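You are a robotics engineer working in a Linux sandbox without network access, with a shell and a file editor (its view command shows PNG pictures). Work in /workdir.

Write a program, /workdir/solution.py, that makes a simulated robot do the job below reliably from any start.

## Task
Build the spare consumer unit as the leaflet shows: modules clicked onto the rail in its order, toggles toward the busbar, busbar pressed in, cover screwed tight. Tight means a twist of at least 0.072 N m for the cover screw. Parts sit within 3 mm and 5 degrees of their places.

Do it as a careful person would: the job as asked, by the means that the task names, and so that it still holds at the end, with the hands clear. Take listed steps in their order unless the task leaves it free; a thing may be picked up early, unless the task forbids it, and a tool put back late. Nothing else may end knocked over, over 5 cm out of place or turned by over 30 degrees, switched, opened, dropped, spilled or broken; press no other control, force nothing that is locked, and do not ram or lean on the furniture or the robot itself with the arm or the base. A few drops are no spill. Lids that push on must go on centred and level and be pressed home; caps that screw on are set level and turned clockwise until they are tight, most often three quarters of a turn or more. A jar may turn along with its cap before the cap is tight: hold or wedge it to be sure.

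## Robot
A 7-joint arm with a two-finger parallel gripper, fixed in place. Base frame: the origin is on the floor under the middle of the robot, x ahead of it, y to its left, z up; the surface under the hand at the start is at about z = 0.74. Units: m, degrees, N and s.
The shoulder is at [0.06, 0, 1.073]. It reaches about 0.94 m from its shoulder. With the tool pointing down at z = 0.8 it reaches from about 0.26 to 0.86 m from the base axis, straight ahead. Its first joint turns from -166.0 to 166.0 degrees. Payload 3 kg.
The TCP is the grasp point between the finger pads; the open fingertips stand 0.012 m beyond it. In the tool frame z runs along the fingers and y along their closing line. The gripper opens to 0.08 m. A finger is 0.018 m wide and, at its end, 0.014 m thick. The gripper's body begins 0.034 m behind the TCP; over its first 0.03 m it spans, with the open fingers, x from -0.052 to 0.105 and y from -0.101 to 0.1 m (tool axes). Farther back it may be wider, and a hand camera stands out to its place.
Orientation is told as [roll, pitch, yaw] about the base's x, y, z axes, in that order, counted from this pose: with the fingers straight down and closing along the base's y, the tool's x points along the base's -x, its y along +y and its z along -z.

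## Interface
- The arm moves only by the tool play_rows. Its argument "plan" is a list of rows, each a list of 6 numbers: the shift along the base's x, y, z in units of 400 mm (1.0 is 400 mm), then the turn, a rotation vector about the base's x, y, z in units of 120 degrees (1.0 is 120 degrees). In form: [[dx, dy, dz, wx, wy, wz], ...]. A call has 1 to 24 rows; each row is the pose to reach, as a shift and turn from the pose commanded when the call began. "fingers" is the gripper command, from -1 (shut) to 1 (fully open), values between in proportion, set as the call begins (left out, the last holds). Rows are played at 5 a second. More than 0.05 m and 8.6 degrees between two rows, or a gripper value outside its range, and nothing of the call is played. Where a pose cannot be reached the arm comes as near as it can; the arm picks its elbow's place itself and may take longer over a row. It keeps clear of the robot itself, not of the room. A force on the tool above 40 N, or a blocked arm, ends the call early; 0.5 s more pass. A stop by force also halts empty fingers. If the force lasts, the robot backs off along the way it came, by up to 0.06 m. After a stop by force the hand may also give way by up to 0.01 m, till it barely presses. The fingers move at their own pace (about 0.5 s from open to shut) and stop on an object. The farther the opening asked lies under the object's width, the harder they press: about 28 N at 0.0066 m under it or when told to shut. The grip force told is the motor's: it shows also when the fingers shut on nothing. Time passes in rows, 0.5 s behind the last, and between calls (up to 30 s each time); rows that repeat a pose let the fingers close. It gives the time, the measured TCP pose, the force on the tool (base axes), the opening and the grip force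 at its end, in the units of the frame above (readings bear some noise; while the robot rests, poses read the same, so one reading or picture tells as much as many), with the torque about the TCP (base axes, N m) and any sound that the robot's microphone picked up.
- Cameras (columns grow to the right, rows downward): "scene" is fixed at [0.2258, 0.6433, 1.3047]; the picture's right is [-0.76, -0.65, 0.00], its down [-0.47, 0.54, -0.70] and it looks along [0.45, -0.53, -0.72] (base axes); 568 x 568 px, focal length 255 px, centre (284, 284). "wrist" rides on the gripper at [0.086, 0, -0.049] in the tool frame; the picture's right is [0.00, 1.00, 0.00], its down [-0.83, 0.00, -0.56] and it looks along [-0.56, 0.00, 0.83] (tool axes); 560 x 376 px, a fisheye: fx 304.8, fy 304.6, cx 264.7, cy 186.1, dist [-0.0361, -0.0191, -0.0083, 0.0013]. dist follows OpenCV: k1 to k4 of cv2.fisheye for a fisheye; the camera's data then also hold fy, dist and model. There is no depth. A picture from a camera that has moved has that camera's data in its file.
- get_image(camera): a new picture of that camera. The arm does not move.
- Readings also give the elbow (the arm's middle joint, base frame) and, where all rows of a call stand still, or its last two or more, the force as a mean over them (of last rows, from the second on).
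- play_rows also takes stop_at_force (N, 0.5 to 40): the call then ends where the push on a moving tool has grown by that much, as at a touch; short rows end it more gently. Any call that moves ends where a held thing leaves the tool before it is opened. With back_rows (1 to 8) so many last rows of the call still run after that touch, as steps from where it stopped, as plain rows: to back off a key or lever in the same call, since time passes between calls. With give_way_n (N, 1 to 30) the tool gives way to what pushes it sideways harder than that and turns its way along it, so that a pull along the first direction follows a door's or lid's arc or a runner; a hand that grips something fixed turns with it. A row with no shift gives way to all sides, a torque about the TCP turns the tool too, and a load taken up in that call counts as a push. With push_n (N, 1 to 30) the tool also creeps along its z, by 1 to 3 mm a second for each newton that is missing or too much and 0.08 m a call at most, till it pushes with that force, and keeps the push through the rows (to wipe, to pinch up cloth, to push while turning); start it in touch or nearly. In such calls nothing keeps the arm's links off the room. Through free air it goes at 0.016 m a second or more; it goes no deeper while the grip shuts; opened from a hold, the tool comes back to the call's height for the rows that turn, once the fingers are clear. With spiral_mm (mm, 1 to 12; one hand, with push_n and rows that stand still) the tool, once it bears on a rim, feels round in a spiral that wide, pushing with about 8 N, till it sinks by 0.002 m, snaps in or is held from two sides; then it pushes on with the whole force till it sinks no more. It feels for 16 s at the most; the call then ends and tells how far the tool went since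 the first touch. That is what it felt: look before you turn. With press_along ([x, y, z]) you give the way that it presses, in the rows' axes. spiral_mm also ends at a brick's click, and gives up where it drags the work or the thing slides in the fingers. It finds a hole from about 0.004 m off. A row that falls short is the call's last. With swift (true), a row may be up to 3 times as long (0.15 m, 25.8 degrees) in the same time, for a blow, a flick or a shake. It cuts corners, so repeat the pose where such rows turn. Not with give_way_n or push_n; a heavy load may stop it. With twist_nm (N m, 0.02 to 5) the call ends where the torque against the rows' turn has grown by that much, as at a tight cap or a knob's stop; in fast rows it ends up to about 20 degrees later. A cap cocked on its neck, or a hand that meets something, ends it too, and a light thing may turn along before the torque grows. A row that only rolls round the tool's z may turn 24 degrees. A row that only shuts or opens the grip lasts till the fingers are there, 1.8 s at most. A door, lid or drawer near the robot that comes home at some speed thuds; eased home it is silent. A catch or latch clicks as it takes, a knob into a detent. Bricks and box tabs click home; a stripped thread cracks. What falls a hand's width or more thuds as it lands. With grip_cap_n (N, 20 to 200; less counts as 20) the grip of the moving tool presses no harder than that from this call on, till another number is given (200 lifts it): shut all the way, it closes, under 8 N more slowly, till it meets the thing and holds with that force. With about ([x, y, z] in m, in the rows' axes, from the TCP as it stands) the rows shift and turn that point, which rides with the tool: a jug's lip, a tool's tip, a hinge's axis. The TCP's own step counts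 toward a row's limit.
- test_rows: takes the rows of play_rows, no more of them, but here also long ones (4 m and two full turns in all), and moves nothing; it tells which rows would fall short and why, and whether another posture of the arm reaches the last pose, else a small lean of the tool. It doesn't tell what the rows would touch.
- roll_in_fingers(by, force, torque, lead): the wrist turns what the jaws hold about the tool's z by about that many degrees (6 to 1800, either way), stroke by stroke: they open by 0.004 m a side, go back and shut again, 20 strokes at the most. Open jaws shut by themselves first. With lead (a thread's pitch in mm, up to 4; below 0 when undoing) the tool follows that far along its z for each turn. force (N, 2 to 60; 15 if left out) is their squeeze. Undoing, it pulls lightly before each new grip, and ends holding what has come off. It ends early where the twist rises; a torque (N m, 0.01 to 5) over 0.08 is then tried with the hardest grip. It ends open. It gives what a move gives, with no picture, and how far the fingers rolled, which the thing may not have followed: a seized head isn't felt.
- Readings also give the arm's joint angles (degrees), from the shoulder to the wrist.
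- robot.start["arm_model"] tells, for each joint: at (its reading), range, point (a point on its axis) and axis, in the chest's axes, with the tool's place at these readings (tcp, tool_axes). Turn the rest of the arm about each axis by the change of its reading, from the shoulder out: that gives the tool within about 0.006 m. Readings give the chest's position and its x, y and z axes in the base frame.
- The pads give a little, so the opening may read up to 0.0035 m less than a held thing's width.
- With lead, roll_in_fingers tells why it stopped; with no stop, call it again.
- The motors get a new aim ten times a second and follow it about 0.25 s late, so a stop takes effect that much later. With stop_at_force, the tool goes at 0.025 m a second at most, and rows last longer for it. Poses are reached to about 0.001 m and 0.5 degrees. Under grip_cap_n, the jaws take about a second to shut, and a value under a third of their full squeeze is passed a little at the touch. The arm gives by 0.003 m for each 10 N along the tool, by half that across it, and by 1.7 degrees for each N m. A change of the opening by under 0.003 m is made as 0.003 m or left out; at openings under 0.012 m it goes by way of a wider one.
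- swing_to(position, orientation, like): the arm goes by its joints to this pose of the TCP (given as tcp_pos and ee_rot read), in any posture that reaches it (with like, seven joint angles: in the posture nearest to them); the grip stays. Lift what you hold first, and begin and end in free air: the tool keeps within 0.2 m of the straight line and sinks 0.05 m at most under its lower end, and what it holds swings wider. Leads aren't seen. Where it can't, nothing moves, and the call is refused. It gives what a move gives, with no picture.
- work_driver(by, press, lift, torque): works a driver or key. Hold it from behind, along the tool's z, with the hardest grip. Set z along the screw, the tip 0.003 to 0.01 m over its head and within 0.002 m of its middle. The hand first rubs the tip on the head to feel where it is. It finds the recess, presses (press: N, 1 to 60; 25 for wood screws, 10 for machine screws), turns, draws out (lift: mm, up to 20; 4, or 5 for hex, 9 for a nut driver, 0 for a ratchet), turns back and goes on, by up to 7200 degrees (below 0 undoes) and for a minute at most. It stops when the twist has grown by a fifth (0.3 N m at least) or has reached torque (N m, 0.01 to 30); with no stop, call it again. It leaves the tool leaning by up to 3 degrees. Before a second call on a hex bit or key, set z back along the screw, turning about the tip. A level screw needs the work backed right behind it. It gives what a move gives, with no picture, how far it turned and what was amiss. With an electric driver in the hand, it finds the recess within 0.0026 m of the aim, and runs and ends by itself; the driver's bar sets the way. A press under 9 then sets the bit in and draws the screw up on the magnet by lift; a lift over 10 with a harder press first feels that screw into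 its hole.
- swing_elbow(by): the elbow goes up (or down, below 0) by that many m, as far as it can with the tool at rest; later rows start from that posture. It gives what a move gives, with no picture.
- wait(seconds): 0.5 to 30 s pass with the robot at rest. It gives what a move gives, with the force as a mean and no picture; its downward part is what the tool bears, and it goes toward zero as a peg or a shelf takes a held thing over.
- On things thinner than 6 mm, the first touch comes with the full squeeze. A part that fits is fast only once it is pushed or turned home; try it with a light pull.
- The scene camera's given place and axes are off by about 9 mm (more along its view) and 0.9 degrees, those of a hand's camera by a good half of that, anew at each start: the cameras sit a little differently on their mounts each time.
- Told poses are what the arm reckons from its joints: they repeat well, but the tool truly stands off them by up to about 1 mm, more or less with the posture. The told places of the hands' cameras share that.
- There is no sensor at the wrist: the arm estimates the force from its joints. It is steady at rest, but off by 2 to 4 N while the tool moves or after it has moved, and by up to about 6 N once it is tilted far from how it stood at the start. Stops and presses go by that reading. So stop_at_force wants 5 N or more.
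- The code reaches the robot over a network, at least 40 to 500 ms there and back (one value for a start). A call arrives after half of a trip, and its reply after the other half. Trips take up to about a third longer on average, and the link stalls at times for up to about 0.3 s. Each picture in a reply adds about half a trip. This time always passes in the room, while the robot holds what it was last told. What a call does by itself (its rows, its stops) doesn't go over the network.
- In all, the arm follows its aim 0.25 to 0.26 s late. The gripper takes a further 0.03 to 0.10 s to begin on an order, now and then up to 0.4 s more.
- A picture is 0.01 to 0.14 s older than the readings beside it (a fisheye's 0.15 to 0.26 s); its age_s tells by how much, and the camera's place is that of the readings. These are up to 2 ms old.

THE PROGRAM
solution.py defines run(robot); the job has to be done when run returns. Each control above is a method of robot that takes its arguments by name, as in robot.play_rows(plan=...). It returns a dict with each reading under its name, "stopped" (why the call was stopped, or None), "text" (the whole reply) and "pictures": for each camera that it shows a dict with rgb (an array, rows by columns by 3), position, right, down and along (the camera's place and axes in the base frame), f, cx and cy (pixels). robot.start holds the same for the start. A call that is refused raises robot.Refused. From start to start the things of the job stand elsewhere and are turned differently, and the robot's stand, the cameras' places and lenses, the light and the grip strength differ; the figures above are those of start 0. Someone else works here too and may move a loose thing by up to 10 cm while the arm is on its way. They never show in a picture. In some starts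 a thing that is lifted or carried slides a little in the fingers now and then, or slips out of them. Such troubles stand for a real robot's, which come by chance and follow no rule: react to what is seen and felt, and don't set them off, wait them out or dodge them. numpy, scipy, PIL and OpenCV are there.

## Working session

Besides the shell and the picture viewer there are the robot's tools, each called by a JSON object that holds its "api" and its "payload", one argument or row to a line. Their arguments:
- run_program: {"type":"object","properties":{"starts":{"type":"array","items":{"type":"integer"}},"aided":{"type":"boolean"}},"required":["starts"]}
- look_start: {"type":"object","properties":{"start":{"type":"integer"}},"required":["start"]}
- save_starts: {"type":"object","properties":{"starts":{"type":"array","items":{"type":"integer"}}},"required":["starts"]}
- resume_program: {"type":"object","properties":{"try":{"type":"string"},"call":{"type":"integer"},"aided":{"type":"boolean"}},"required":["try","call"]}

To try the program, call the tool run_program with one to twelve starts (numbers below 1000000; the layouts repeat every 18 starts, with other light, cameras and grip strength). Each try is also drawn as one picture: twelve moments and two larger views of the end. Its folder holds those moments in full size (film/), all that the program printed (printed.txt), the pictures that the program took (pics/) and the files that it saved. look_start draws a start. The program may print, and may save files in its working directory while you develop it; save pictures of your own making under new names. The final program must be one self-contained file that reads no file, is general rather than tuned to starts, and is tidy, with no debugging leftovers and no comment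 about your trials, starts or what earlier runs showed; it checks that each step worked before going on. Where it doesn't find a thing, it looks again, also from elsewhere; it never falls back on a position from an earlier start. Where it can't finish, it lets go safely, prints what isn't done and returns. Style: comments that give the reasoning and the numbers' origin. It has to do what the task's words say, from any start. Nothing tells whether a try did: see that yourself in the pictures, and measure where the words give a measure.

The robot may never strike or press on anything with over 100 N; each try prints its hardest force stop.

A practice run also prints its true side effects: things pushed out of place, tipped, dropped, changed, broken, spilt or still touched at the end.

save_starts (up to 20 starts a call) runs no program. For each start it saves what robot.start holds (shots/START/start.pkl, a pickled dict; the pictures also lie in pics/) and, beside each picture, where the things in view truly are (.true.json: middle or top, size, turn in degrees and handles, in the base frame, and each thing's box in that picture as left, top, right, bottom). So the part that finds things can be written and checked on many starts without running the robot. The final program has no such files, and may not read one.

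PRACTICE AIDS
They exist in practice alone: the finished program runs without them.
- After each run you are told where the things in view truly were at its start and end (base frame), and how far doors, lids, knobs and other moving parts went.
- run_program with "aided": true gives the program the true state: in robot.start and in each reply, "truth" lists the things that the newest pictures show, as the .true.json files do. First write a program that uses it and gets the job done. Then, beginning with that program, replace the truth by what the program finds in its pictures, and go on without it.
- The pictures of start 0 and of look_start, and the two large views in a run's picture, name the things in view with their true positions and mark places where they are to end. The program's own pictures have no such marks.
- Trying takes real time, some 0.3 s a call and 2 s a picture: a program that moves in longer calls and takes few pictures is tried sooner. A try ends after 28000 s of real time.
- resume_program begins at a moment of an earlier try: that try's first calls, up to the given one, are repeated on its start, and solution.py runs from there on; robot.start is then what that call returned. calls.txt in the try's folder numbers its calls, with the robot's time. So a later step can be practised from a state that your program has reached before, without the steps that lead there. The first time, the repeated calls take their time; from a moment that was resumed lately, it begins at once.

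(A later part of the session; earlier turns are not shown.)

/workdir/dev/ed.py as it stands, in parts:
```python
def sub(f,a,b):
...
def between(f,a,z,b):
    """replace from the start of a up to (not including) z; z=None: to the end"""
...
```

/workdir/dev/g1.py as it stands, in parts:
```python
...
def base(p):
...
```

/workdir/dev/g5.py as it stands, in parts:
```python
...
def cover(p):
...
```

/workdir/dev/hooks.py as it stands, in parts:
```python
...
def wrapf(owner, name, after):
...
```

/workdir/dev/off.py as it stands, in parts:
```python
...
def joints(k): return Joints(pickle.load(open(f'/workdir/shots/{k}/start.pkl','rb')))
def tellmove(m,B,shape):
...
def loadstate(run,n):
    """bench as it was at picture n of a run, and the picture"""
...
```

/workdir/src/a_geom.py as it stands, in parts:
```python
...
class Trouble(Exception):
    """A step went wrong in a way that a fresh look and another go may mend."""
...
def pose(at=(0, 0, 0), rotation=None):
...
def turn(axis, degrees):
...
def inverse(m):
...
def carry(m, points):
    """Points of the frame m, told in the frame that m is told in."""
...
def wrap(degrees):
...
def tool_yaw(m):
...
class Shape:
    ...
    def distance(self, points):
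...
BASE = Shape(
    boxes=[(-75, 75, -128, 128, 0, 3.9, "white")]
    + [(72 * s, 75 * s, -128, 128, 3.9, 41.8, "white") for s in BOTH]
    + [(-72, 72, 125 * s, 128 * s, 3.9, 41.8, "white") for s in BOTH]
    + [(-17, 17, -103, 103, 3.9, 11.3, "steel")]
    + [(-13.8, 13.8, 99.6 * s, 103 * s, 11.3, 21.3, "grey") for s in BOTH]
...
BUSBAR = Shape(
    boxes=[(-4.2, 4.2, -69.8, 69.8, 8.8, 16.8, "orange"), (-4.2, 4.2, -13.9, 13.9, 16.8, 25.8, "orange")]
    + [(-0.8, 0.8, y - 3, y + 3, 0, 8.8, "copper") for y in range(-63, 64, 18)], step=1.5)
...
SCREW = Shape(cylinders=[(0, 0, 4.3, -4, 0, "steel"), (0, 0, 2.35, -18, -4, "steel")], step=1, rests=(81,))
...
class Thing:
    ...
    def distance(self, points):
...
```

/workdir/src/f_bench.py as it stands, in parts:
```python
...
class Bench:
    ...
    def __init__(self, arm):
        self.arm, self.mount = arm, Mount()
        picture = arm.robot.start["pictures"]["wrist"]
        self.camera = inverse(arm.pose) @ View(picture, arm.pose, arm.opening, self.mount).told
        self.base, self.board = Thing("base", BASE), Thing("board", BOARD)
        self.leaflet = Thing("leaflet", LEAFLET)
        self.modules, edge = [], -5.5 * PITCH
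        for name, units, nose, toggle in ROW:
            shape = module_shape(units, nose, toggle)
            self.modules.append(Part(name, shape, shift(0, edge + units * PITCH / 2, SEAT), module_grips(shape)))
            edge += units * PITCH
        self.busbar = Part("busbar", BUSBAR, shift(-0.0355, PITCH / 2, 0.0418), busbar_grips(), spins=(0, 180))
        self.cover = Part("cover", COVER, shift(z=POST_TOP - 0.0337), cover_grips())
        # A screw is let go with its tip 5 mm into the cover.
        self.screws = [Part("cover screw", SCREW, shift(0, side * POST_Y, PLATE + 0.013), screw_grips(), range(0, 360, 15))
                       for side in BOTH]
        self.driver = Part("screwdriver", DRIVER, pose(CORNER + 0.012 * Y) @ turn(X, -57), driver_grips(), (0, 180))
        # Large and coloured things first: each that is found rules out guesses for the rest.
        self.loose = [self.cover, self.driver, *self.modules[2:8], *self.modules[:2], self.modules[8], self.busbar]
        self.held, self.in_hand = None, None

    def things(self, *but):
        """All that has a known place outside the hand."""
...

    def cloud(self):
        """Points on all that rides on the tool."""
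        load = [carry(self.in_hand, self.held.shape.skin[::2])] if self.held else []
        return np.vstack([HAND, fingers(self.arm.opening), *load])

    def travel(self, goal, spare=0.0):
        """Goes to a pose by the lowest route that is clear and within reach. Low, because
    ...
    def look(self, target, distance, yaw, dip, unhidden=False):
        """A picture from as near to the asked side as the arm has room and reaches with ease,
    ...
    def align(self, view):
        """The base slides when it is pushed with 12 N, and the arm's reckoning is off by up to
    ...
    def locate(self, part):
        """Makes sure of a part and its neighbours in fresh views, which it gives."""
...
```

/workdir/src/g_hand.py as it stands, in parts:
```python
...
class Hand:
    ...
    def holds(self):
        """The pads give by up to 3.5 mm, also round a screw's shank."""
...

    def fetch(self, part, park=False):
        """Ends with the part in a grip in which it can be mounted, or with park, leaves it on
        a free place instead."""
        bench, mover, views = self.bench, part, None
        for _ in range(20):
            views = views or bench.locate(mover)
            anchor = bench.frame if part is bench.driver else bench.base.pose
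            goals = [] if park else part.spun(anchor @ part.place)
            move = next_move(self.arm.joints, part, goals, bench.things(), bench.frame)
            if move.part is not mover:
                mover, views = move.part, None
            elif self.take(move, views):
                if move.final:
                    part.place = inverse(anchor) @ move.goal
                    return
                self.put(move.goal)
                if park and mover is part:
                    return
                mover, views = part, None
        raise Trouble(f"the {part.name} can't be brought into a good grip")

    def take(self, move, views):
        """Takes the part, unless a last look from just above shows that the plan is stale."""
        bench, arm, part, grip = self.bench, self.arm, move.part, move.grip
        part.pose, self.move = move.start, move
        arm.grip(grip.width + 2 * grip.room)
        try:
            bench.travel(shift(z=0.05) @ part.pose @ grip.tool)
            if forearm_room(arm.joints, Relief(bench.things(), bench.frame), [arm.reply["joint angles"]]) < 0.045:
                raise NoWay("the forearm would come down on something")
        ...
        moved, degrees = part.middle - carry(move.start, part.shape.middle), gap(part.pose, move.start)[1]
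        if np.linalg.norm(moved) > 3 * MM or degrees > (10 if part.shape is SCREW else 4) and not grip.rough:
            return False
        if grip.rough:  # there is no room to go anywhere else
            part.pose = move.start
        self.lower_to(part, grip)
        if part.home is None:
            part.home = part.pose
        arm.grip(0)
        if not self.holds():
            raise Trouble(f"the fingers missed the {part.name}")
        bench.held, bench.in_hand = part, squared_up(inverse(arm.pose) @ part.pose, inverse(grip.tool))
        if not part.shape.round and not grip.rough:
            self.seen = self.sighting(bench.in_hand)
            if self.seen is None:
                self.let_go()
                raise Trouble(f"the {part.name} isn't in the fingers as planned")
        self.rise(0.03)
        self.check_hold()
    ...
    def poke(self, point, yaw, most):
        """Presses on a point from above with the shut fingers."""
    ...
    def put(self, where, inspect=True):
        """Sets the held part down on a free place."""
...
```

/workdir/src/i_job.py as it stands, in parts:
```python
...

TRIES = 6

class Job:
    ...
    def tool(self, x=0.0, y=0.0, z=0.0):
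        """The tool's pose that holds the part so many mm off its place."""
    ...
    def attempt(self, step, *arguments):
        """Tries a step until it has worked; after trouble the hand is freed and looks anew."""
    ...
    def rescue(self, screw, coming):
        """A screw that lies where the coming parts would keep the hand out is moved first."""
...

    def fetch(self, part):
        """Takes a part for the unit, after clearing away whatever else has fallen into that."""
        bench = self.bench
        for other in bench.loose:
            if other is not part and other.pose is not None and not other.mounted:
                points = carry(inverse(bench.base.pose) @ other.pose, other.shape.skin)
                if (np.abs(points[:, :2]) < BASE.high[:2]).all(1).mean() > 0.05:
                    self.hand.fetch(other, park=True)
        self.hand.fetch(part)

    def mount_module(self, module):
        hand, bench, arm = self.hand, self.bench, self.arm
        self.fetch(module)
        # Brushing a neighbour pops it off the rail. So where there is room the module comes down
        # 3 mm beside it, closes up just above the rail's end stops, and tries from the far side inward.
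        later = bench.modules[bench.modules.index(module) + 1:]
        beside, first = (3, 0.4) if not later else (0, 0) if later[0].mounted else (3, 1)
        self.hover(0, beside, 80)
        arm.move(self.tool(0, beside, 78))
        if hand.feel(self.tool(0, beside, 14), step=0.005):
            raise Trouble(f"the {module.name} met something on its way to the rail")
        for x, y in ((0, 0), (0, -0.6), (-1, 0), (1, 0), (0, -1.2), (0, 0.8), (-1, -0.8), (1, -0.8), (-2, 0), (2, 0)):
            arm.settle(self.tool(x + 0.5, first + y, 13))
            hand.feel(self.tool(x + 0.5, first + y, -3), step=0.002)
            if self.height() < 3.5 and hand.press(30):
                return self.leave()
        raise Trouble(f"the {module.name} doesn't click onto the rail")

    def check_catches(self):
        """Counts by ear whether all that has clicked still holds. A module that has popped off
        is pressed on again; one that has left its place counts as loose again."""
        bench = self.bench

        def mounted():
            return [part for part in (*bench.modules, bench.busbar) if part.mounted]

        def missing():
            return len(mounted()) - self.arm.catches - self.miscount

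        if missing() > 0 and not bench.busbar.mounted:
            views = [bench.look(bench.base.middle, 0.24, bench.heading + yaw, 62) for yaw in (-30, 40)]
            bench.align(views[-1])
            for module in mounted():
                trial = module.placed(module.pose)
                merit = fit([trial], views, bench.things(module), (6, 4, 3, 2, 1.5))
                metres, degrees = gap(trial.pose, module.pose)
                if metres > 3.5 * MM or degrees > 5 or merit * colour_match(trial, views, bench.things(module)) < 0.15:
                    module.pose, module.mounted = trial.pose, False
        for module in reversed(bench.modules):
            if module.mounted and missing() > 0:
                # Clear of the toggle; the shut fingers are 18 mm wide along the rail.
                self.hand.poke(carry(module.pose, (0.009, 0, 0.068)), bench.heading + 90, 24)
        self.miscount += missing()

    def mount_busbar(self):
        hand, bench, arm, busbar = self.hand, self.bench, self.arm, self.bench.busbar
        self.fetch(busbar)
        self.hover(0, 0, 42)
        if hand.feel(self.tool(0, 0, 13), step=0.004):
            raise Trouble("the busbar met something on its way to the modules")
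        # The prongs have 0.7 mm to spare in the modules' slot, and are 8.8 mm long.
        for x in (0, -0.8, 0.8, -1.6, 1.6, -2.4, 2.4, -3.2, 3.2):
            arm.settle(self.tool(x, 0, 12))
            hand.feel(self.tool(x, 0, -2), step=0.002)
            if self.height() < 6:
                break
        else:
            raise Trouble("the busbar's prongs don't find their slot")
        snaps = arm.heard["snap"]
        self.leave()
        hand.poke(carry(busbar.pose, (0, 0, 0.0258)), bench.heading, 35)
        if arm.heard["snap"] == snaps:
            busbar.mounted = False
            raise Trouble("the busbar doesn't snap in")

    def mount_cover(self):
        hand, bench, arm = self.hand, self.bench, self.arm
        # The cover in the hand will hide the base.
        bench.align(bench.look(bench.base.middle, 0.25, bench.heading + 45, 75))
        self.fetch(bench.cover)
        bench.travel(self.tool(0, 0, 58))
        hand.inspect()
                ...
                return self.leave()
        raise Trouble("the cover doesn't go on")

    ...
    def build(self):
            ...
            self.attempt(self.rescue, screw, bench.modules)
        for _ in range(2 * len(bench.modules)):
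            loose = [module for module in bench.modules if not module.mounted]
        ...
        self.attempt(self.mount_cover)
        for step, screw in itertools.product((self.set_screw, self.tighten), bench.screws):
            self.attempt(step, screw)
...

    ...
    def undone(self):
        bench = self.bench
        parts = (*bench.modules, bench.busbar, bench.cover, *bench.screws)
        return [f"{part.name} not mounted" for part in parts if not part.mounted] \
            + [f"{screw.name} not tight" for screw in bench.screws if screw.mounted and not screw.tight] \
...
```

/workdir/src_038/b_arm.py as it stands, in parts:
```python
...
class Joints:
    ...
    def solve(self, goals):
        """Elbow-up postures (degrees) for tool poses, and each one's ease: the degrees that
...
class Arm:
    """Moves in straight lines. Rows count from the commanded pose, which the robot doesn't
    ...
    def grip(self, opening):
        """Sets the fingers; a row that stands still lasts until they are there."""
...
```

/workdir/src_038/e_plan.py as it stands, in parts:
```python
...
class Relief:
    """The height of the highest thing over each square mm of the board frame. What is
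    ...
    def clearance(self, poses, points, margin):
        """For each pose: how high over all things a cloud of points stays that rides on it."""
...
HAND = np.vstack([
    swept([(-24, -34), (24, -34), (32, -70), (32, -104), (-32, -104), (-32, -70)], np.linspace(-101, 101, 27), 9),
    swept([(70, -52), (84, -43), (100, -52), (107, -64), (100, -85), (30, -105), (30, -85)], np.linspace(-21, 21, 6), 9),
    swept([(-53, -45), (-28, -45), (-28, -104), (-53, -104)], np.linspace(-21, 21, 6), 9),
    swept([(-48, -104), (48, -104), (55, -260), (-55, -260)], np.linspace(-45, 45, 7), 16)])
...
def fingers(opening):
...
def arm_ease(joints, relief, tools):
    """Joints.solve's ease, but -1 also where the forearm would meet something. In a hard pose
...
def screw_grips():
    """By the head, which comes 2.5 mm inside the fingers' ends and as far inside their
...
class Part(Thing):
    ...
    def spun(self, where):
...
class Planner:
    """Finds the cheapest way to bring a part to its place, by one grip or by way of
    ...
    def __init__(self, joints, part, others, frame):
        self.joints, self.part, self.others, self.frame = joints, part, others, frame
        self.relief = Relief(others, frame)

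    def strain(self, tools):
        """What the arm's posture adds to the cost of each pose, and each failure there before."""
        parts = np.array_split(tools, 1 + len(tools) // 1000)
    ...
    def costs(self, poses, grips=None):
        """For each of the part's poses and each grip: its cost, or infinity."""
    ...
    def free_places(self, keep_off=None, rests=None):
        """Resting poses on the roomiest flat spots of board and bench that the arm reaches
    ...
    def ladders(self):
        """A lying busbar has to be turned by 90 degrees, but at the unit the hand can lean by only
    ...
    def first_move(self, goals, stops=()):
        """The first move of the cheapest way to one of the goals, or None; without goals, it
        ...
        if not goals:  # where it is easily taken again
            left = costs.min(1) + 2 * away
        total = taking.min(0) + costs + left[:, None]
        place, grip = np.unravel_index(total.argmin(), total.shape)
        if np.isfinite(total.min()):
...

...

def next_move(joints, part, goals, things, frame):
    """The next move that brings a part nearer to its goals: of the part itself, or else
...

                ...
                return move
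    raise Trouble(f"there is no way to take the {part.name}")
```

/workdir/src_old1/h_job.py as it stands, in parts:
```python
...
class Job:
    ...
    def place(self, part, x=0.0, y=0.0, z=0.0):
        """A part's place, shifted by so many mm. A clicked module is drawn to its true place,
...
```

```bash
cd /workdir; cat > dev/r7.py <<'E'
from off import *
np.set_printoptions(linewidth=200, suppress=True)
for run,n in (('039_start7',139),('039_start1',125)):
    b,v=loadstate(run,n); s=b.screws[0]
    p=Planner(b.arm.joints,s,b.things(s),b.frame)
    goals=np.array(s.spun(b.base.pose@s.place))
    for k in (6,7,12,13):
        g=s.grips[k]; tools=goals@g.tool; tips=fingers(g.width+2*g.room)
        print(run,k,'cost',np.round(p.costs(goals,[g])[:,0],1))
        if k in (6,13):
            print(' yaw',np.round([wrap(tool_yaw(inverse(b.frame)@t)) for t in tools]))
            print(' ease',np.round(b.arm.joints.solve(tools)[1]))
            print(' aease',np.round(arm_ease(b.arm.joints,p.relief,tools)))
            print(' tips',np.round(1e3*p.relief.clearance(tools,tips,1)))
            print(' hand',np.round(1e3*p.relief.clearance(tools,HAND,5)))
E
./o r7.py
```

```text
039_start7 6 cost [8.3 8.3 8.3 8.3 inf inf inf inf inf inf inf inf inf inf inf inf inf inf inf inf inf 9.2 8.3 inf]
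 yaw [ -90.  -75.  -60.  -45.  -30.  -15.   -0.   15.   30.   45.   60.   75.   90.  105.  120.  135.  150.  165.  180. -165. -150. -135. -120. -105.]
 ease [ 8.  8.  8.  8. 15. 23. 33. 35. 28. 40. 47. 53. 60. 59. 55. 48. 38. 27. 14. -1. -1.  6.  8.  0.]
 aease [ 8.  8.  8.  8. 15. 23. 33. 35. 28. 40. 47. 53. 60. 59. 55. 48. 38. 27. 14. -1. -1.  6.  8.  0.]
 tips [ 1.  1.  1.  1. -1. -1. -1. -1. -1. -1. -1. -1.  1. -1. -1. -1. -1. -1. -1. -1. -1.  1.  1.  1.]
 hand [49. 37. 33. 33. 33. 27. 18. 24. 10.  3. -5. -5. -1. -5. -5.  3. 10. 24. 18. 27. 33. 33. 33. 37.]
039_start7 7 cost [0.4 0.4 0.4 0.4 inf inf inf inf inf inf inf inf 1.4 inf inf inf inf inf inf inf inf 9.1 0.4 0.4]
039_start7 12 cost [inf inf inf inf inf inf inf inf inf inf inf inf inf inf inf inf inf inf inf inf inf inf inf inf]
039_start7 13 cost [inf inf inf inf inf inf inf inf inf inf inf inf inf inf inf inf inf inf inf inf inf inf inf inf]
 yaw [  90.  105.  120.  135.  150.  165.  180. -165. -150. -135. -120. -105.  -90.  -75.  -60.  -45.  -30.  -15.   -0.   15.   30.   45.   60.   75.]
 ease [32. 46. 54. 53. 41. 28. 13.  8. 12.  8.  8. 34. 46. 57. 52. 41. 25. -1. -1. -1. -1. -1. -1. 11.]
 aease [32. 46. 54. 53. 41. 28. 13.  8. 12.  8. -1. 34. 46. 57. 52. 41. 25. -1. -1. -1. -1. -1. -1. 11.]
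 tips [-1. -1. -1. -1. -3. -3. -3. -3. -3. -3. -3. -3. -1. -3. -3. -3. -3. -3. -3. -3. -3. -1. -1. -1.]
 hand [50. 35. 24. 24. 14. 14. 10. 14. 14. -1. -1. -1.  4. -1. -1. -1. 14. 10. 10. 14. 14. 24. 24. 35.]
039_start1 6 cost [8.3 8.3 8.3 8.3 inf inf inf inf inf inf inf inf inf inf inf inf inf inf inf inf inf 2.4 8.3 inf]
 yaw [ -90.  -75.  -60.  -45.  -30.  -15.    0.   15.   30.   45.   60.   75.   90.  105.  120.  135.  150.  165. -180. -165. -150. -135. -120. -105.]
 ease [ 8.  8.  8.  8. 14. 22. 33. 35. 27. 40. 46. 53. 60. 59. 56. 49. 39. 28. 16.  5. -1. 10.  8.  1.]
 aease [ 8.  8.  8.  8. 14. 22. 33. 35. 27. 40. 46. 53. 60. 59. 56. 49. 39. 28. 16.  5. -1. 10.  8.  1.]
 tips [ 1.  1.  1.  1. -1. -1. -1. -1. -1. -1. -1. -1.  1. -1. -1. -1. -1. -1. -1. -1. -1.  1.  1.  1.]
 hand [49. 37. 33. 33. 33. 27. 18. 23. 10.  3. -5. -5. -1. -5. -5.  3. 10. 24. 18. 27. 33. 33. 33. 37.]
039_start1 7 cost [0.4 0.4 0.4 0.4 inf inf inf inf inf inf inf inf 1.4 inf inf inf inf inf inf inf inf 2.3 0.4 0.4]
039_start1 12 cost [inf inf inf inf inf inf inf inf inf inf inf inf inf inf inf inf inf inf inf inf inf inf inf inf]
039_start1 13 cost [inf inf inf inf inf inf inf inf inf inf inf inf inf inf inf inf inf inf inf inf inf inf inf inf]
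 yaw [  90.  105.  120.  135.  150.  165. -180. -165. -150. -135. -120. -105.  -90.  -75.  -60.  -45.  -30.  -15.    0.   15.   30.   45.   60.   75.]
 ease [34. 48. 55. 52. 41. 28. 12.  8. 11.  8.  8. 34. 46. 57. 52. 42. 26. -1. -1. -1. -1. -1. -1. 14.]
 aease [34. 48. 55. 52. 41. 28. 12.  8. 11.  8. -1. 34. 46. 57. 52. 42. 26. -1. -1. -1. -1. -1. -1. 14.]
 tips [-1. -1. -1. -1. -3. -3. -3. -3. -3. -3. -3. -3. -1. -3. -3. -3. -3. -3. -3. -3. -3. -1. -1. -1.]
 hand [50. 35. 24. 24. 14. 14. 10. 14. 14. -1. -1. -1.  4. -1. -1. -1. 14. 14. 10. 14. 14. 24. 24. 35.]
```

```bash
cd /workdir; cat > dev/r8.py <<'E'
from off import *
np.set_printoptions(linewidth=200, suppress=True)
import os
for k in range(18):
    runs=[r for r in sorted(glob.glob('/workdir/runs/0*_start*')) if int(r.split('start')[1])%18==k and os.path.exists(r+'/v022.pkl') and r.split('/')[-1]>='025']
    if not runs: print(k,'none'); continue
    run=runs[-1].split('/')[-1]
    b,v=loadstate(run,22)
    for t in (*b.modules,b.busbar,b.cover): t.pose=b.base.pose@t.place
    out=[]
    for s in b.screws:
        p=Planner(b.arm.joints,s,b.things(*b.screws),b.frame)
        for step in (15,5):
            goals=np.array([b.base.pose@s.place@turn(Z,a) for a in range(0,360,step)])
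            c=p.costs(goals,[s.grips[6]])[:,0]; j=c.argmin(); t=goals[j]@s.grips[6].tool; q,e=b.arm.joints.solve(t)
            out.append(f"{c.min():.1f}@{wrap(tool_yaw(inverse(b.frame)@t)):.0f}" + (f" q{np.round(q[0]).astype(int).tolist()}" if c.min()>1.5 and step==5 else ''))
    print(k,run,out)
E
./o r8.py
```

```text
0 039_start0 ['0.4@-135', '0.4@-135', '0.4@135', '0.4@135']
1 039_start1 ['2.6@-135', '2.2@-130 q[75, 66, 0, 46, -10, 98, -198]', '0.4@135', '0.4@130']
2 039_start2 ['0.8@-135', '0.8@-135', '0.4@135', '0.4@135']
3 036_start57 ['0.4@-135', '0.4@-135', '0.4@135', '0.4@135']
4 033_start22 ['0.9@-135', '0.9@-135', '0.4@135', '0.4@135']
5 034_start41 ['0.4@-135', '0.4@-135', '0.4@135', '0.4@135']
6 039_start6 ['0.7@-135', '0.7@-135', '0.4@135', '0.4@135']
7 039_start7 ['2.9@-135', '2.2@-130 q[75, 66, 0, 45, -10, 98, -199]', '0.4@60', '0.4@60']
8 036_start44 ['2.7@-135', '2.2@-130 q[75, 66, 0, 45, -10, 98, -199]', '0.4@135', '0.4@135']
9 034_start45 ['1.5@-45', '1.5@-45 q[72, 41, -1, 96, -46, 42, 107]', '0.4@135', '0.4@135']
10 038_start10 ['0.4@-135', '0.4@-135', '0.4@135', '0.4@135']
11 036_start47 ['1.5@-135', '1.5@-135 q[71, 58, 0, 60, -10, 92, -197]', '0.4@135', '0.4@135']
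12 038_start12 ['8.3@-90', '4.2@-40 q[38, 40, 0, 97, -45, 45, 111]', '0.4@135', '0.4@135']
13 039_start13 ['1.6@-45', '1.6@-45 q[72, 41, -1, 97, -46, 42, 107]', '0.4@120', '0.4@125']
14 none
15 038_start15 ['1.6@-135', '1.6@-135 q[71, 58, 0, 59, -10, 92, -197]', '0.4@135', '0.4@135']
16 none
17 036_start53 ['0.4@-45', '0.4@-45', '0.4@105', '0.4@110']
```

```bash
cd /workdir; sed -i 's/c=p.costs(goals,\[s.grips\[6\]\])/c=p.costs(goals,[s.grips[6]._replace(room=0.003)])/; s/for step in (15,5)/for step in (15,10,5)/; s/for s in b.screws:/for s in b.screws[:1]:/' dev/r8.py; ./o r8.py
```

```text
0 039_start0 ['0.4@-135', '0.5@-130', '0.4@-135']
1 039_start1 ['2.6@-135', '2.2@-130', '2.2@-130 q[75, 66, 0, 46, -10, 98, -198]']
2 039_start2 ['0.8@-135', '1.4@-140', '0.8@-135']
3 036_start57 ['0.4@-135', '0.8@-130', '0.4@-135']
4 033_start22 ['0.9@-135', '1.4@-140', '0.9@-135']
5 034_start41 ['0.4@-135', '0.9@-130', '0.4@-135']
6 039_start6 ['0.7@-135', '1.4@-140', '0.7@-135']
7 039_start7 ['2.9@-135', '2.2@-130', '2.2@-130 q[75, 66, 0, 45, -10, 98, -199]']
8 036_start44 ['2.7@-135', '2.2@-130', '2.2@-130 q[75, 66, 0, 45, -10, 98, -199]']
9 034_start45 ['1.5@-45', '1.9@-40', '1.5@-35']
10 038_start10 ['0.4@-135', '0.8@-130', '0.4@-135']
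11 036_start47 ['1.5@-135', '1.7@-140', '1.4@-145']
12 038_start12 ['8.3@-90', '4.2@-40', '3.1@-35 q[37, 39, -1, 99, -47, 41, 108]']
13 039_start13 ['1.6@-45', '1.9@-40', '1.5@-35']
14 none
15 038_start15 ['1.6@-135', '1.7@-140', '1.4@-145']
16 none
17 036_start53 ['0.4@-45', '0.5@-50', '0.4@-45']
```

```bash
cd /workdir; PYTHONPATH=dev python3 - <<'E'
from ed import *
sub('src/f_bench.py','screw_grips(), range(0, 360, 15))','screw_grips(), range(0, 360, 5))')
f='src/e_plan.py'
sub(f,'''        self.relief = Relief(others, frame)

''','''        self.relief = Relief(others, frame)
        self.onward = 0.0  # what first_move found to be left to pay by way of the best stop

''')
sub(f,'''            left = costs.min(1) + 2 * away
''','''            left = costs.min(1) + 2 * away
        self.onward = left[len(goals):].min(initial=np.inf)
''')
between(f,'def next_move(','    raise Trouble(f"there is no way to take','''def next_move(joints, part, goals, things, frame, row=()):
    """The next move that brings a part nearer to its goals: of the part itself, or else of one
    of the fewest loose neighbours without which there is room to take it. For a part that has
    fallen into the unit, modules may have to come off the row again, the last one first."""
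    def planner(mover, gone=()):
        return Planner(joints, mover, [t for t in things if t is not mover and t not in gone], frame)

    def best(planner, pinching):
        direct = planner.first_move(goals)
        if direct and direct.cost < 3.5:  # no way by a stop costs less
            return direct
        move = planner.first_move(goals, planner.free_places() + planner.ladders() if goals else planner.free_places(part.middle))
        to_beat = (move.cost if move else 1000) - planner.onward
        pinch = pinching and to_beat > 5 and planner.pinch()
        return pinch if pinch and pinch.cost < to_beat else move

    near = sorted((t for t in things if t is not part and isinstance(t, Part) and not t.mounted),
                  key=lambda t: t.distance([part.middle])[0])[:5]
    near = [t for t in near if t.distance([part.middle])[0] < 0.2]
    groups = [gone for count in range(5) for gone in itertools.combinations(near, count)]
    # A pinch does a screw no harm. For the other parts it comes second to moving neighbours.
    ways = [*itertools.product((False, True)[part.shape is SCREW:], groups),
            *((True, (*row[::-1][:count + 1], *near)) for count in range(len(row)))]
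    for pinching, gone in ways:
        move = best(planner(part, gone), pinching)
        if move and not gone:
            return move
        for mover in map(planner, gone if move else ()):
            move = mover.first_move((), mover.free_places(part.middle)) or pinching and mover.pinch()
            if move:
                return move
''')
f='src/g_hand.py'
between(f,'    def fetch(self, part','    def take(','''    def fetch(self, part, park=False):
        """Brings the part into a grip in which it can be mounted, and tells whether it is so. With
        park, or if modules have to come off the rail for it, it is left on a free place instead."""
        bench, mover, views = self.bench, part, None
        for _ in range(24):
            views = views or bench.locate(mover)
            anchor = bench.frame if part is bench.driver else bench.base.pose
            goals = [] if park else part.spun(anchor @ part.place)
            row = [module for module in bench.modules if module.mounted and bench.in_base(part) and not bench.busbar.mounted]
            move = next_move(self.arm.joints, part, goals, bench.things(), bench.frame, row)
            park = park or move.part.mounted
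            if move.part is not mover:
                mover, views = move.part, None
            elif self.take(move, views):
                if move.final:
                    part.place = inverse(anchor) @ move.goal
                    return True
                self.put(move.goal)
                if park and mover is part:
                    return False
                mover, views = part, None
        raise Trouble(f"the {part.name} can't be brought into a good grip")

''')
sub(f,'''        arm.grip(0)
        if not self.holds():''','''        arm.grip(0)
        part.mounted = False
        if not self.holds():''')
sub('src/f_bench.py','''    def cloud(self):''','''    def in_base(self, part):
        """Whether a part lies in or on the base."""
        points = carry(inverse(self.base.pose) @ part.pose, part.shape.skin)
        return (np.abs(points[:, :2]) < BASE.high[:2]).all(1).mean() > 0.05

    def cloud(self):''')
f='src/i_job.py'
between(f,'    def fetch(self, part):','        # Brushing a neighbour','''    def clear_base(self, but=None):
        """Takes whatever lies loose in or on the base out of it."""
        for part in self.bench.loose:
            if part is not but and part.pose is not None and not part.mounted and self.bench.in_base(part):
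                self.hand.fetch(part, park=True)

    def mount_next(self):
        """The first of the leaflet's steps up to the cover that isn't done."""
        bench = self.bench
        part = next(part for part in bench.stack if not part.mounted)
        self.clear_base(but=part)
        if not all(earlier.mounted for earlier in bench.stack[:bench.stack.index(part)]):
            return
        if part is bench.cover:
            for screw in bench.screws:
                self.rescue(screw, [part])
            # The cover in the hand will hide the base.
            bench.align(bench.look(bench.base.middle, 0.25, bench.heading + 45, 75))
        if self.hand.fetch(part):
            {bench.busbar: self.mount_busbar, bench.cover: self.mount_cover}.get(part, self.mount_module)(part)

    def mount_module(self, module):
        hand, bench, arm = self.hand, self.bench, self.arm
''')
sub(f,'''    def mount_busbar(self):
        hand, bench, arm, busbar = self.hand, self.bench, self.arm, self.bench.busbar
        self.fetch(busbar)
''','''    def mount_busbar(self, busbar):
        hand, bench, arm = self.hand, self.bench, self.arm
''')
between(f,'    def mount_cover(self):','        bench.travel(self.tool(0, 0, 58))','''    def mount_cover(self, cover):
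        hand, bench, arm = self.hand, self.bench, self.arm
''')
sub(f,'raise Trouble("the cover doesn\'t go on")','raise Trouble(f"the {cover.name} doesn\'t go on")')
sub(f,'''        if missing() > 0 and not bench.busbar.mounted:
''','''        if missing() > 0:
            bench.cover.mounted = False
            self.clear_base()
        if missing() > 0 and not bench.busbar.mounted:
''')
sub(f,'''        self.miscount += missing()
''','''        if bench.busbar.mounted and missing() > 0:
            self.press_busbar()
        self.miscount += missing()

    def press_busbar(self):
        self.hand.poke(carry(self.bench.busbar.pose, BUSBAR.high * Z), self.bench.heading, 35)
''')
sub(f,'''        hand.poke(carry(busbar.pose, (0, 0, 0.0258)), bench.heading, 35)
''','''        self.press_busbar()
''')
sub(f,'''    def mount_busbar(self, busbar):
        hand, bench, arm = self.hand, self.bench, self.arm
''','''    def mount_busbar(self, busbar):
        hand, arm = self.hand, self.arm
''')
between(f,'        for _ in range(2 * len(bench.modules)):','        for step, screw in','''        for _ in range(4 * len(bench.stack)):
            if not all(part.mounted for part in bench.stack):
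                self.attempt(self.mount_next)
                self.attempt(self.check_catches)
        if not bench.cover.mounted:
            raise Trouble("the parts don't stay in the unit")
''')
sub(f,'''        parts = (*bench.modules, bench.busbar, bench.cover, *bench.screws)
        return [f"{part.name} not mounted" for part in parts if''','''        return [f"{part.name} not mounted" for part in bench.stack + bench.screws if''')
sub(f,'TRIES = 6','TRIES = 8')
sub('src/f_bench.py','''        # Large and coloured things first''','''        self.stack = [*self.modules, self.busbar, self.cover]  # in the order of the leaflet's steps
        # Large and coloured things first''')
E
cat >> dev/hooks.py <<'E'
_note0 = Arm._note
def _capped(arm, reply):
    if reply['clock'] > CAP[0]: CAP[0] += 100; raise RuntimeError('dev time cap')
    return _note0(arm, reply)
CAP = [3300]
Arm._note = _capped
wrapf(Job, 'mount_next', lambda *a: None)
E
cat > dev/r9.py <<'E'
from off import *
for run,n,i in (('039_start0',85,5),('039_start0',94,5),('039_start7',139,-1)):
    b,v=loadstate(run,n); m=b.modules[i] if i>=0 else b.screws[0]
    for _ in range(5):
        t0=time.time()
        mv=next_move(b.arm.joints,m,m.spun(b.base.pose@m.place),b.things(),b.frame,[t for t in b.modules if t.mounted and i>=0])
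        print(run,n,mv.part.name,tellmove(mv,b.frame,mv.part.shape),'rough'*mv.grip.rough,f'cost {mv.cost:.1f} t {time.time()-t0:.0f}',flush=True)
        mv.part.pose=mv.goal; mv.part.mounted=False
        if mv.final or mv.part is m and i>=0: break
E
OMP_NUM_THREADS=1 ./o r9.py
```

```text
039_start0 85 blue breaker (-0.1,18.0,44.2) up[0.0, -0.0, 1.0] yaw0 tool yaw 90 pitch 0 -> (10.0,240.0,37.7) up[-0.0, 0.0, 1.0] yaw-0 tool yaw 90 pitch -0 w45   cost 0.4 t 42
039_start0 85 blue breaker (-20.7,69.9,24.2) up[0.25, 0.95, -0.2] yaw-11 tool yaw 165 pitch 0 -> (190.0,-380.0,5.5) up[-0.0, 0.97, -0.23] yaw-116 tool yaw 60 pitch -15 w50  rough cost 12.5 t 6
039_start0 94 blue breaker (-0.1,18.0,44.2) up[0.0, -0.0, 1.0] yaw0 tool yaw 90 pitch 0 -> (20.0,230.0,37.7) up[-0.0, 0.0, 1.0] yaw-0 tool yaw 90 pitch -0 w45   cost 0.4 t 58
039_start0 94 red breaker (-0.1,0.0,44.2) up[0.0, -0.0, 1.0] yaw0 tool yaw 90 pitch 0 -> (-160.0,-120.0,37.7) up[-0.0, 0.0, 1.0] yaw-60 tool yaw 30 pitch -0 w45   cost 0.4 t 98
039_start0 94 green breaker (-0.1,-18.0,44.2) up[0.0, -0.0, 1.0] yaw0 tool yaw 90 pitch 0 -> (-40.0,290.0,37.6) up[-0.0, 0.0, 1.0] yaw-0 tool yaw 90 pitch -0 w45   cost 0.6 t 95
039_start0 94 safety switch (-0.1,-45.0,44.2) up[0.0, -0.0, 1.0] yaw0 tool yaw 90 pitch 0 -> (-150.0,190.0,37.7) up[-0.0, 0.0, 1.0] yaw-0 tool yaw 90 pitch -0 w45   cost 0.6 t 89
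039_start0 94 blue breaker (-28.6,63.5,18.1) up[0.13, 0.99, -0.07] yaw-23 tool yaw 165 pitch 0 -> (190.0,-380.0,7.5) up[0.15, 0.99, 0.07] yaw113 tool yaw -60 pitch 0 w62  rough cost 8.0 t 7
039_start7 139 cover screw (10.5,-360.4,3.2) up[-0.0, 0.99, 0.16] yaw-118 tool yaw 152 pitch 0 -> (10.0,-360.0,3.7) up[0.0, 0.99, 0.16] yaw180 tool yaw 90 pitch 0 w8   cost 8.2 t 2
039_start7 139 cover screw (10.0,-360.0,3.7) up[0.0, 0.99, 0.16] yaw180 tool yaw 90 pitch 50 -> (1.5,113.9,76.0) up[0.0, -0.0, 1.0] yaw-40 tool yaw -130 pitch -31 w8 FINAL  cost 4.2 t 2
```

```bash
cd /workdir && ls && wc -l src/*.py && cat build.sh && cat dev/hooks.py
```

```text
build.sh
data
dev
lg
o
pics
runs
shots
solution.py
src
src_034
src_036
src_038
src_old1
start0
   319 src/a_geom.py
   192 src/b_arm.py
   262 src/c_sight.py
   436 src/d_find.py
   423 src/e_plan.py
   355 src/f_bench.py
   255 src/g_hand.py
   184 src/h_driver.py
   278 src/i_job.py
    11 src/j_run.py
  2715 total
#!/bin/bash
cd /workdir; cat src/[a-z]_*.py "$@" > solution.py; python3 -c "import ast;ast.parse(open('solution.py').read())"


# ---- development hooks
import pickle, time, sys
_count = [0]
_B = [None]
def _saving_snap(self):
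    _B[0] = self
    r = self.arm.listen(self.arm.robot.get_image(camera="wrist")); picture = r["pictures"]["wrist"]
    if r.get('heard'): log('heard in get_image', r['heard'])
    _count[0] += 1
    p = {k: v for k, v in picture.items() if k != 'rgb'}
    p['jpg'] = cv2.imencode('.jpg', np.asarray(picture['rgb']), [cv2.IMWRITE_JPEG_QUALITY, 98, cv2.IMWRITE_JPEG_SAMPLING_FACTOR, cv2.IMWRITE_JPEG_SAMPLING_FACTOR_444])[1]
    pickle.dump(dict(pic=p, tool=self.arm.pose, opening=self.arm.opening, mount=self.mount.error, white=self.mount.white, base=self.base.pose,
                     clock=self.arm.reply['clock'], leaflet=self.leaflet.pose, board=self.board.pose,
                     held=self.held and (self.loose + self.screws).index(self.held), in_hand=self.in_hand,
                     things=[(t.name, t.pose, t.mounted) for t in self.loose + self.screws]), open(f'v{_count[0]:03d}.pkl', 'wb'))
    view = View(picture, self.arm.pose, self.arm.opening, self.mount); view.number = _count[0]
    return view
Bench.snap = _saving_snap
_logf = open('log.txt', 'w')
def log(*a):
    b = _B[0]
    print(f"[{b.arm.reply['clock']:.0f}s v{_count[0]}]" if b else '', *a, file=_logf, flush=True)
def tell(p, shape=None):
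    if p is None: return 'none'
    l = inverse(_B[0].frame) @ p; m = (carry(l, shape.middle) if shape else l[:3, 3]) * 1000
    return f"({m[0]:.1f},{m[1]:.1f},{m[2]:.1f}) up{np.round(l[2,:3],2).tolist()} yaw{bearing(l[:3,0] if abs(l[2,0])<.7 else l[:3,1]):.1f}"
def telltool(p):
    t = inverse(_B[0].frame) @ p
    return f"({t[0,3]*1e3:.1f},{t[1,3]*1e3:.1f},{t[2,3]*1e3:.1f}) y{wrap(tool_yaw(t)):.0f} p{np.degrees(np.arcsin(t[2,0])):.0f}"
def wrapf(owner, name, after):
    f = getattr(owner, name) if owner else globals()[name]
    def g(*a, **k):
        try: r = f(*a, **k)
        except Trouble as e:
            log(name, 'TROUBLE', e); raise
        try: after(r, *a, **{n: v for n, v in k.items() if n != 'spare'})
        except Exception as e: log('HOOK', name, repr(e))
        return r
    setattr(owner, name, g) if owner else globals().__setitem__(name, g)
def _mv(m, *a):
    log('move', m.part.name, tell(m.start, m.part.shape), telltool(m.start @ m.grip.tool), '->', tell(m.goal, m.part.shape), telltool(m.goal @ m.grip.tool), f'w{m.grip.width*1e3:.0f} cost {m.cost:.1f}', 'FINAL' * m.final)
wrapf(None, 'next_move', _mv)
wrapf(None, 'find', lambda r, t, *a: log('find', t.name, round(r[0], 2), tell(r[1], t.shape)))
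_measure = measure
def measure(t, views, *a):
    r = _measure(t, views, *a)
    if len(views) <= 3 and (len(views) >= 2 or r < 0.3) and sys._getframe(1).f_code.co_name != 'rolled_fits': log('  measure', t.name, len(views), round(r, 2), tell(t.pose, t.shape))
    return r
wrapf(Bench, 'review', lambda r, *a: r and log('gone', [t.name for t in r]))
wrapf(Hand, 'take', lambda r, h, *a: log('take', r, 'w', h.arm.opening))
wrapf(Hand, 'feel', lambda r, h, *a, **k: log('  feel', r, tell(h.held_pose) if h.bench.held else telltool(h.arm.pose), 'F', h.arm.force))
_inspect = Hand.inspect
def _ins(h, *a, **k):
    old = h.bench.in_hand
    try: return _inspect(h, *a, **k)
    finally:
        d = h.bench.in_hand @ inverse(old)
        log('inspect', np.round(d[:3, 3] * 1e3, 1), np.round(np.degrees(rotation_between(old, h.bench.in_hand)), 1))
Hand.inspect = _ins
def _play(r, arm, *a, **k):
    extra = [l for l in arm.reply['text'].split('\n') if not l.startswith(('clock','tcp_pos','ee_rot','force:','ft_torque','gripper_width','finger_force','joint','elbow','chest','mean force')) and 'as much as was asked' not in l and not l.startswith('stops so far')]
    if extra: log('    !', ' / '.join(extra)[:300], 'F', arm.force, 'w', arm.opening, 'q', arm.reply['joint angles'] if 'snap' not in extra[0] else '')
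wrapf(Arm, 'play', _play)
wrapf(Arm, 'lift_elbow', _play)
wrapf(Arm, 'move', lambda *a, **k: None)
wrapf(Hand, 'sighting', lambda r, h, *g: r is not None and log('  sighting', np.round((r @ inverse(h.bench.in_hand))[:3, 3] * 1e3, 1), np.round(np.degrees(rotation_between(h.bench.in_hand, r)), 1)))
wrapf(Hand, 'press', lambda r, h, *a: log('  press', r, tell(h.held_pose) if h.bench.held else telltool(h.arm.pose), 'F', h.arm.force))
def resume(robot, run, n):
    """state of an earlier try at its picture n"""
    start = robot.start
    robot.start = {**pickle.load(open(f"/workdir/shots/{int(run.split('start')[1]) % 18}/start.pkl", 'rb'))}
    arm = Arm(robot); b = Bench(arm); robot.start = start; arm._note(start); arm.aim = arm.pose
    d = pickle.load(open(f'/workdir/runs/{run}/v{n:03d}.pkl', 'rb'))
    b.mount.error = d['mount']; b.mount.white = d['white']; b.base.pose = d['base']; b.board.pose = d.get('board', d['base']); b.leaflet.pose = d['leaflet']
    for t, (nm, p, m) in zip(b.loose + b.screws, d['things']): t.pose, t.mounted = p, m
    _B[0] = b
    return arm, b, Hand(b)
def _reaches(self, goals):
    try: t = self.robot.test_rows(plan=self._rows(goals))["text"]
    except self.robot.Refused as e: t = 'refused ' + str(e)
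    if 'every row is in reach' not in t: log('    test', telltool(goals[-1]), t[:200].replace('\n', ' / '), np.round(self.reply['joint angles']).tolist())
    return 'every row is in reach' in t
Arm.reaches = _reaches
wrapf(Hand, 'free', lambda *a: log('freed'))
wrapf(Bench, 'travel', lambda r, b, *a: (abs(b.arm.reply['joint angles'][4]) > 90 or abs(b.arm.reply['joint angles'][2]) > 60) and log('    posture', np.round(b.arm.reply['joint angles']).tolist()))
for _n in ('mount_module', 'mount_busbar', 'mount_cover', 'set_screw'): wrapf(Job, _n, lambda r, j, *a, n=_n: log('DONE', n, *[t.name for t in a], 'catches', j.arm.catches))
for _n in ('rescue', 'check_catches'): wrapf(Job, _n, lambda *a: None)
wrapf(CloseUps, 'screw', lambda r, c: log('  screw', len(c.patches), round(r[0], 2), tell(r[1], SCREW)))
wrapf(Bench, 'align', lambda r, b, v: log('  align', tell(b.base.pose)))
wrapf(Hand, 'touch', lambda r, *a: log('  touch', round(r * 1e3, 1)))
wrapf(Hand, 'lower_to', lambda r, h, p, g: log('  lowered', tell(p.pose, p.shape), telltool(h.arm.pose)))
_height = Job.height
def _h(j):
    r = _height(j)
    if j.bench.held.shape is SCREW: log('    tip', (carry(inverse(j.bench.base.pose) @ j.hand.held_pose, (0, 0, -.018)) * 1e3).round(1), j.arm.force, j.arm.opening)
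    return r
Job.height = _h
wrapf(None, 'find_tip', lambda r, *a: log('  tip', round(r[0], 2), (r[1] * 1e3).round(1)))
wrapf(Screwdriver, 'land', lambda r, s, screw, *a: log('  land', r, 'expected', round((screw.pose[2,3]-s.level-RECESS) * 1e3, 2), 'is', round(s.height() * 1e3, 2), (np.array(a)*1e3).round(1)))
def _roll(r, s, angles, **k):
    if angles[-1]: log('    roll', round(angles[-1]), r, 'h', round(s.height() * 1e3, 2), 'T', s.arm.reply['ft_torque'][2], 'F', s.arm.force[2], 'w', s.arm.opening, 'q7', s.arm.reply['joint angles'][6], 'lag', round(wrap(tool_yaw(s.arm.pose) - tool_yaw(s.arm.aim)), 1))
wrapf(Screwdriver, 'roll', _roll)
for _n in ('take', 'put_back', 'tighten', 'pivot'): wrapf(Screwdriver, _n, lambda r, s, *a, n=_n: log('DONE driver', n, s.arm.opening, telltool(s.arm.pose)))
wrapf(Screwdriver, 'gauge', lambda *a: None)
wrapf(Screwdriver, 'withdraw', lambda *a: None)
wrapf(Job, 'recover', lambda *a: None)
wrapf(Job, 'return_driver', lambda r, j: log('DONE return', tell(j.bench.driver.pose, DRIVER), 'home', tell(j.bench.driver.home, DRIVER)))
import traceback
_build = Job.build
def _b(j):
    try: _build(j)
    except Exception:
        log(traceback.format_exc()); raise
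    finally: print('clock', round(j.arm.reply['clock']), 'cpu', round(time.process_time()), 'heard', dict(j.arm.heard))
Job.build = _b
wrapf(Job, 'peck', lambda r, j, *a: log('  peck', r.round(1), a[1]))
wrapf(Job, 'insert', lambda *a: None)
wrapf(None, 'find_tumbled', lambda r, t, *a: log('tumbled', t.name, round(r[0], 2), tell(r[1], t.shape)))
_note0 = Arm._note
def _capped(arm, reply):
    if reply['clock'] > CAP[0]: CAP[0] += 100; raise RuntimeError('dev time cap')
    return _note0(arm, reply)
CAP = [3300]
Arm._note = _capped
wrapf(Job, 'mount_next', lambda *a: None)
```

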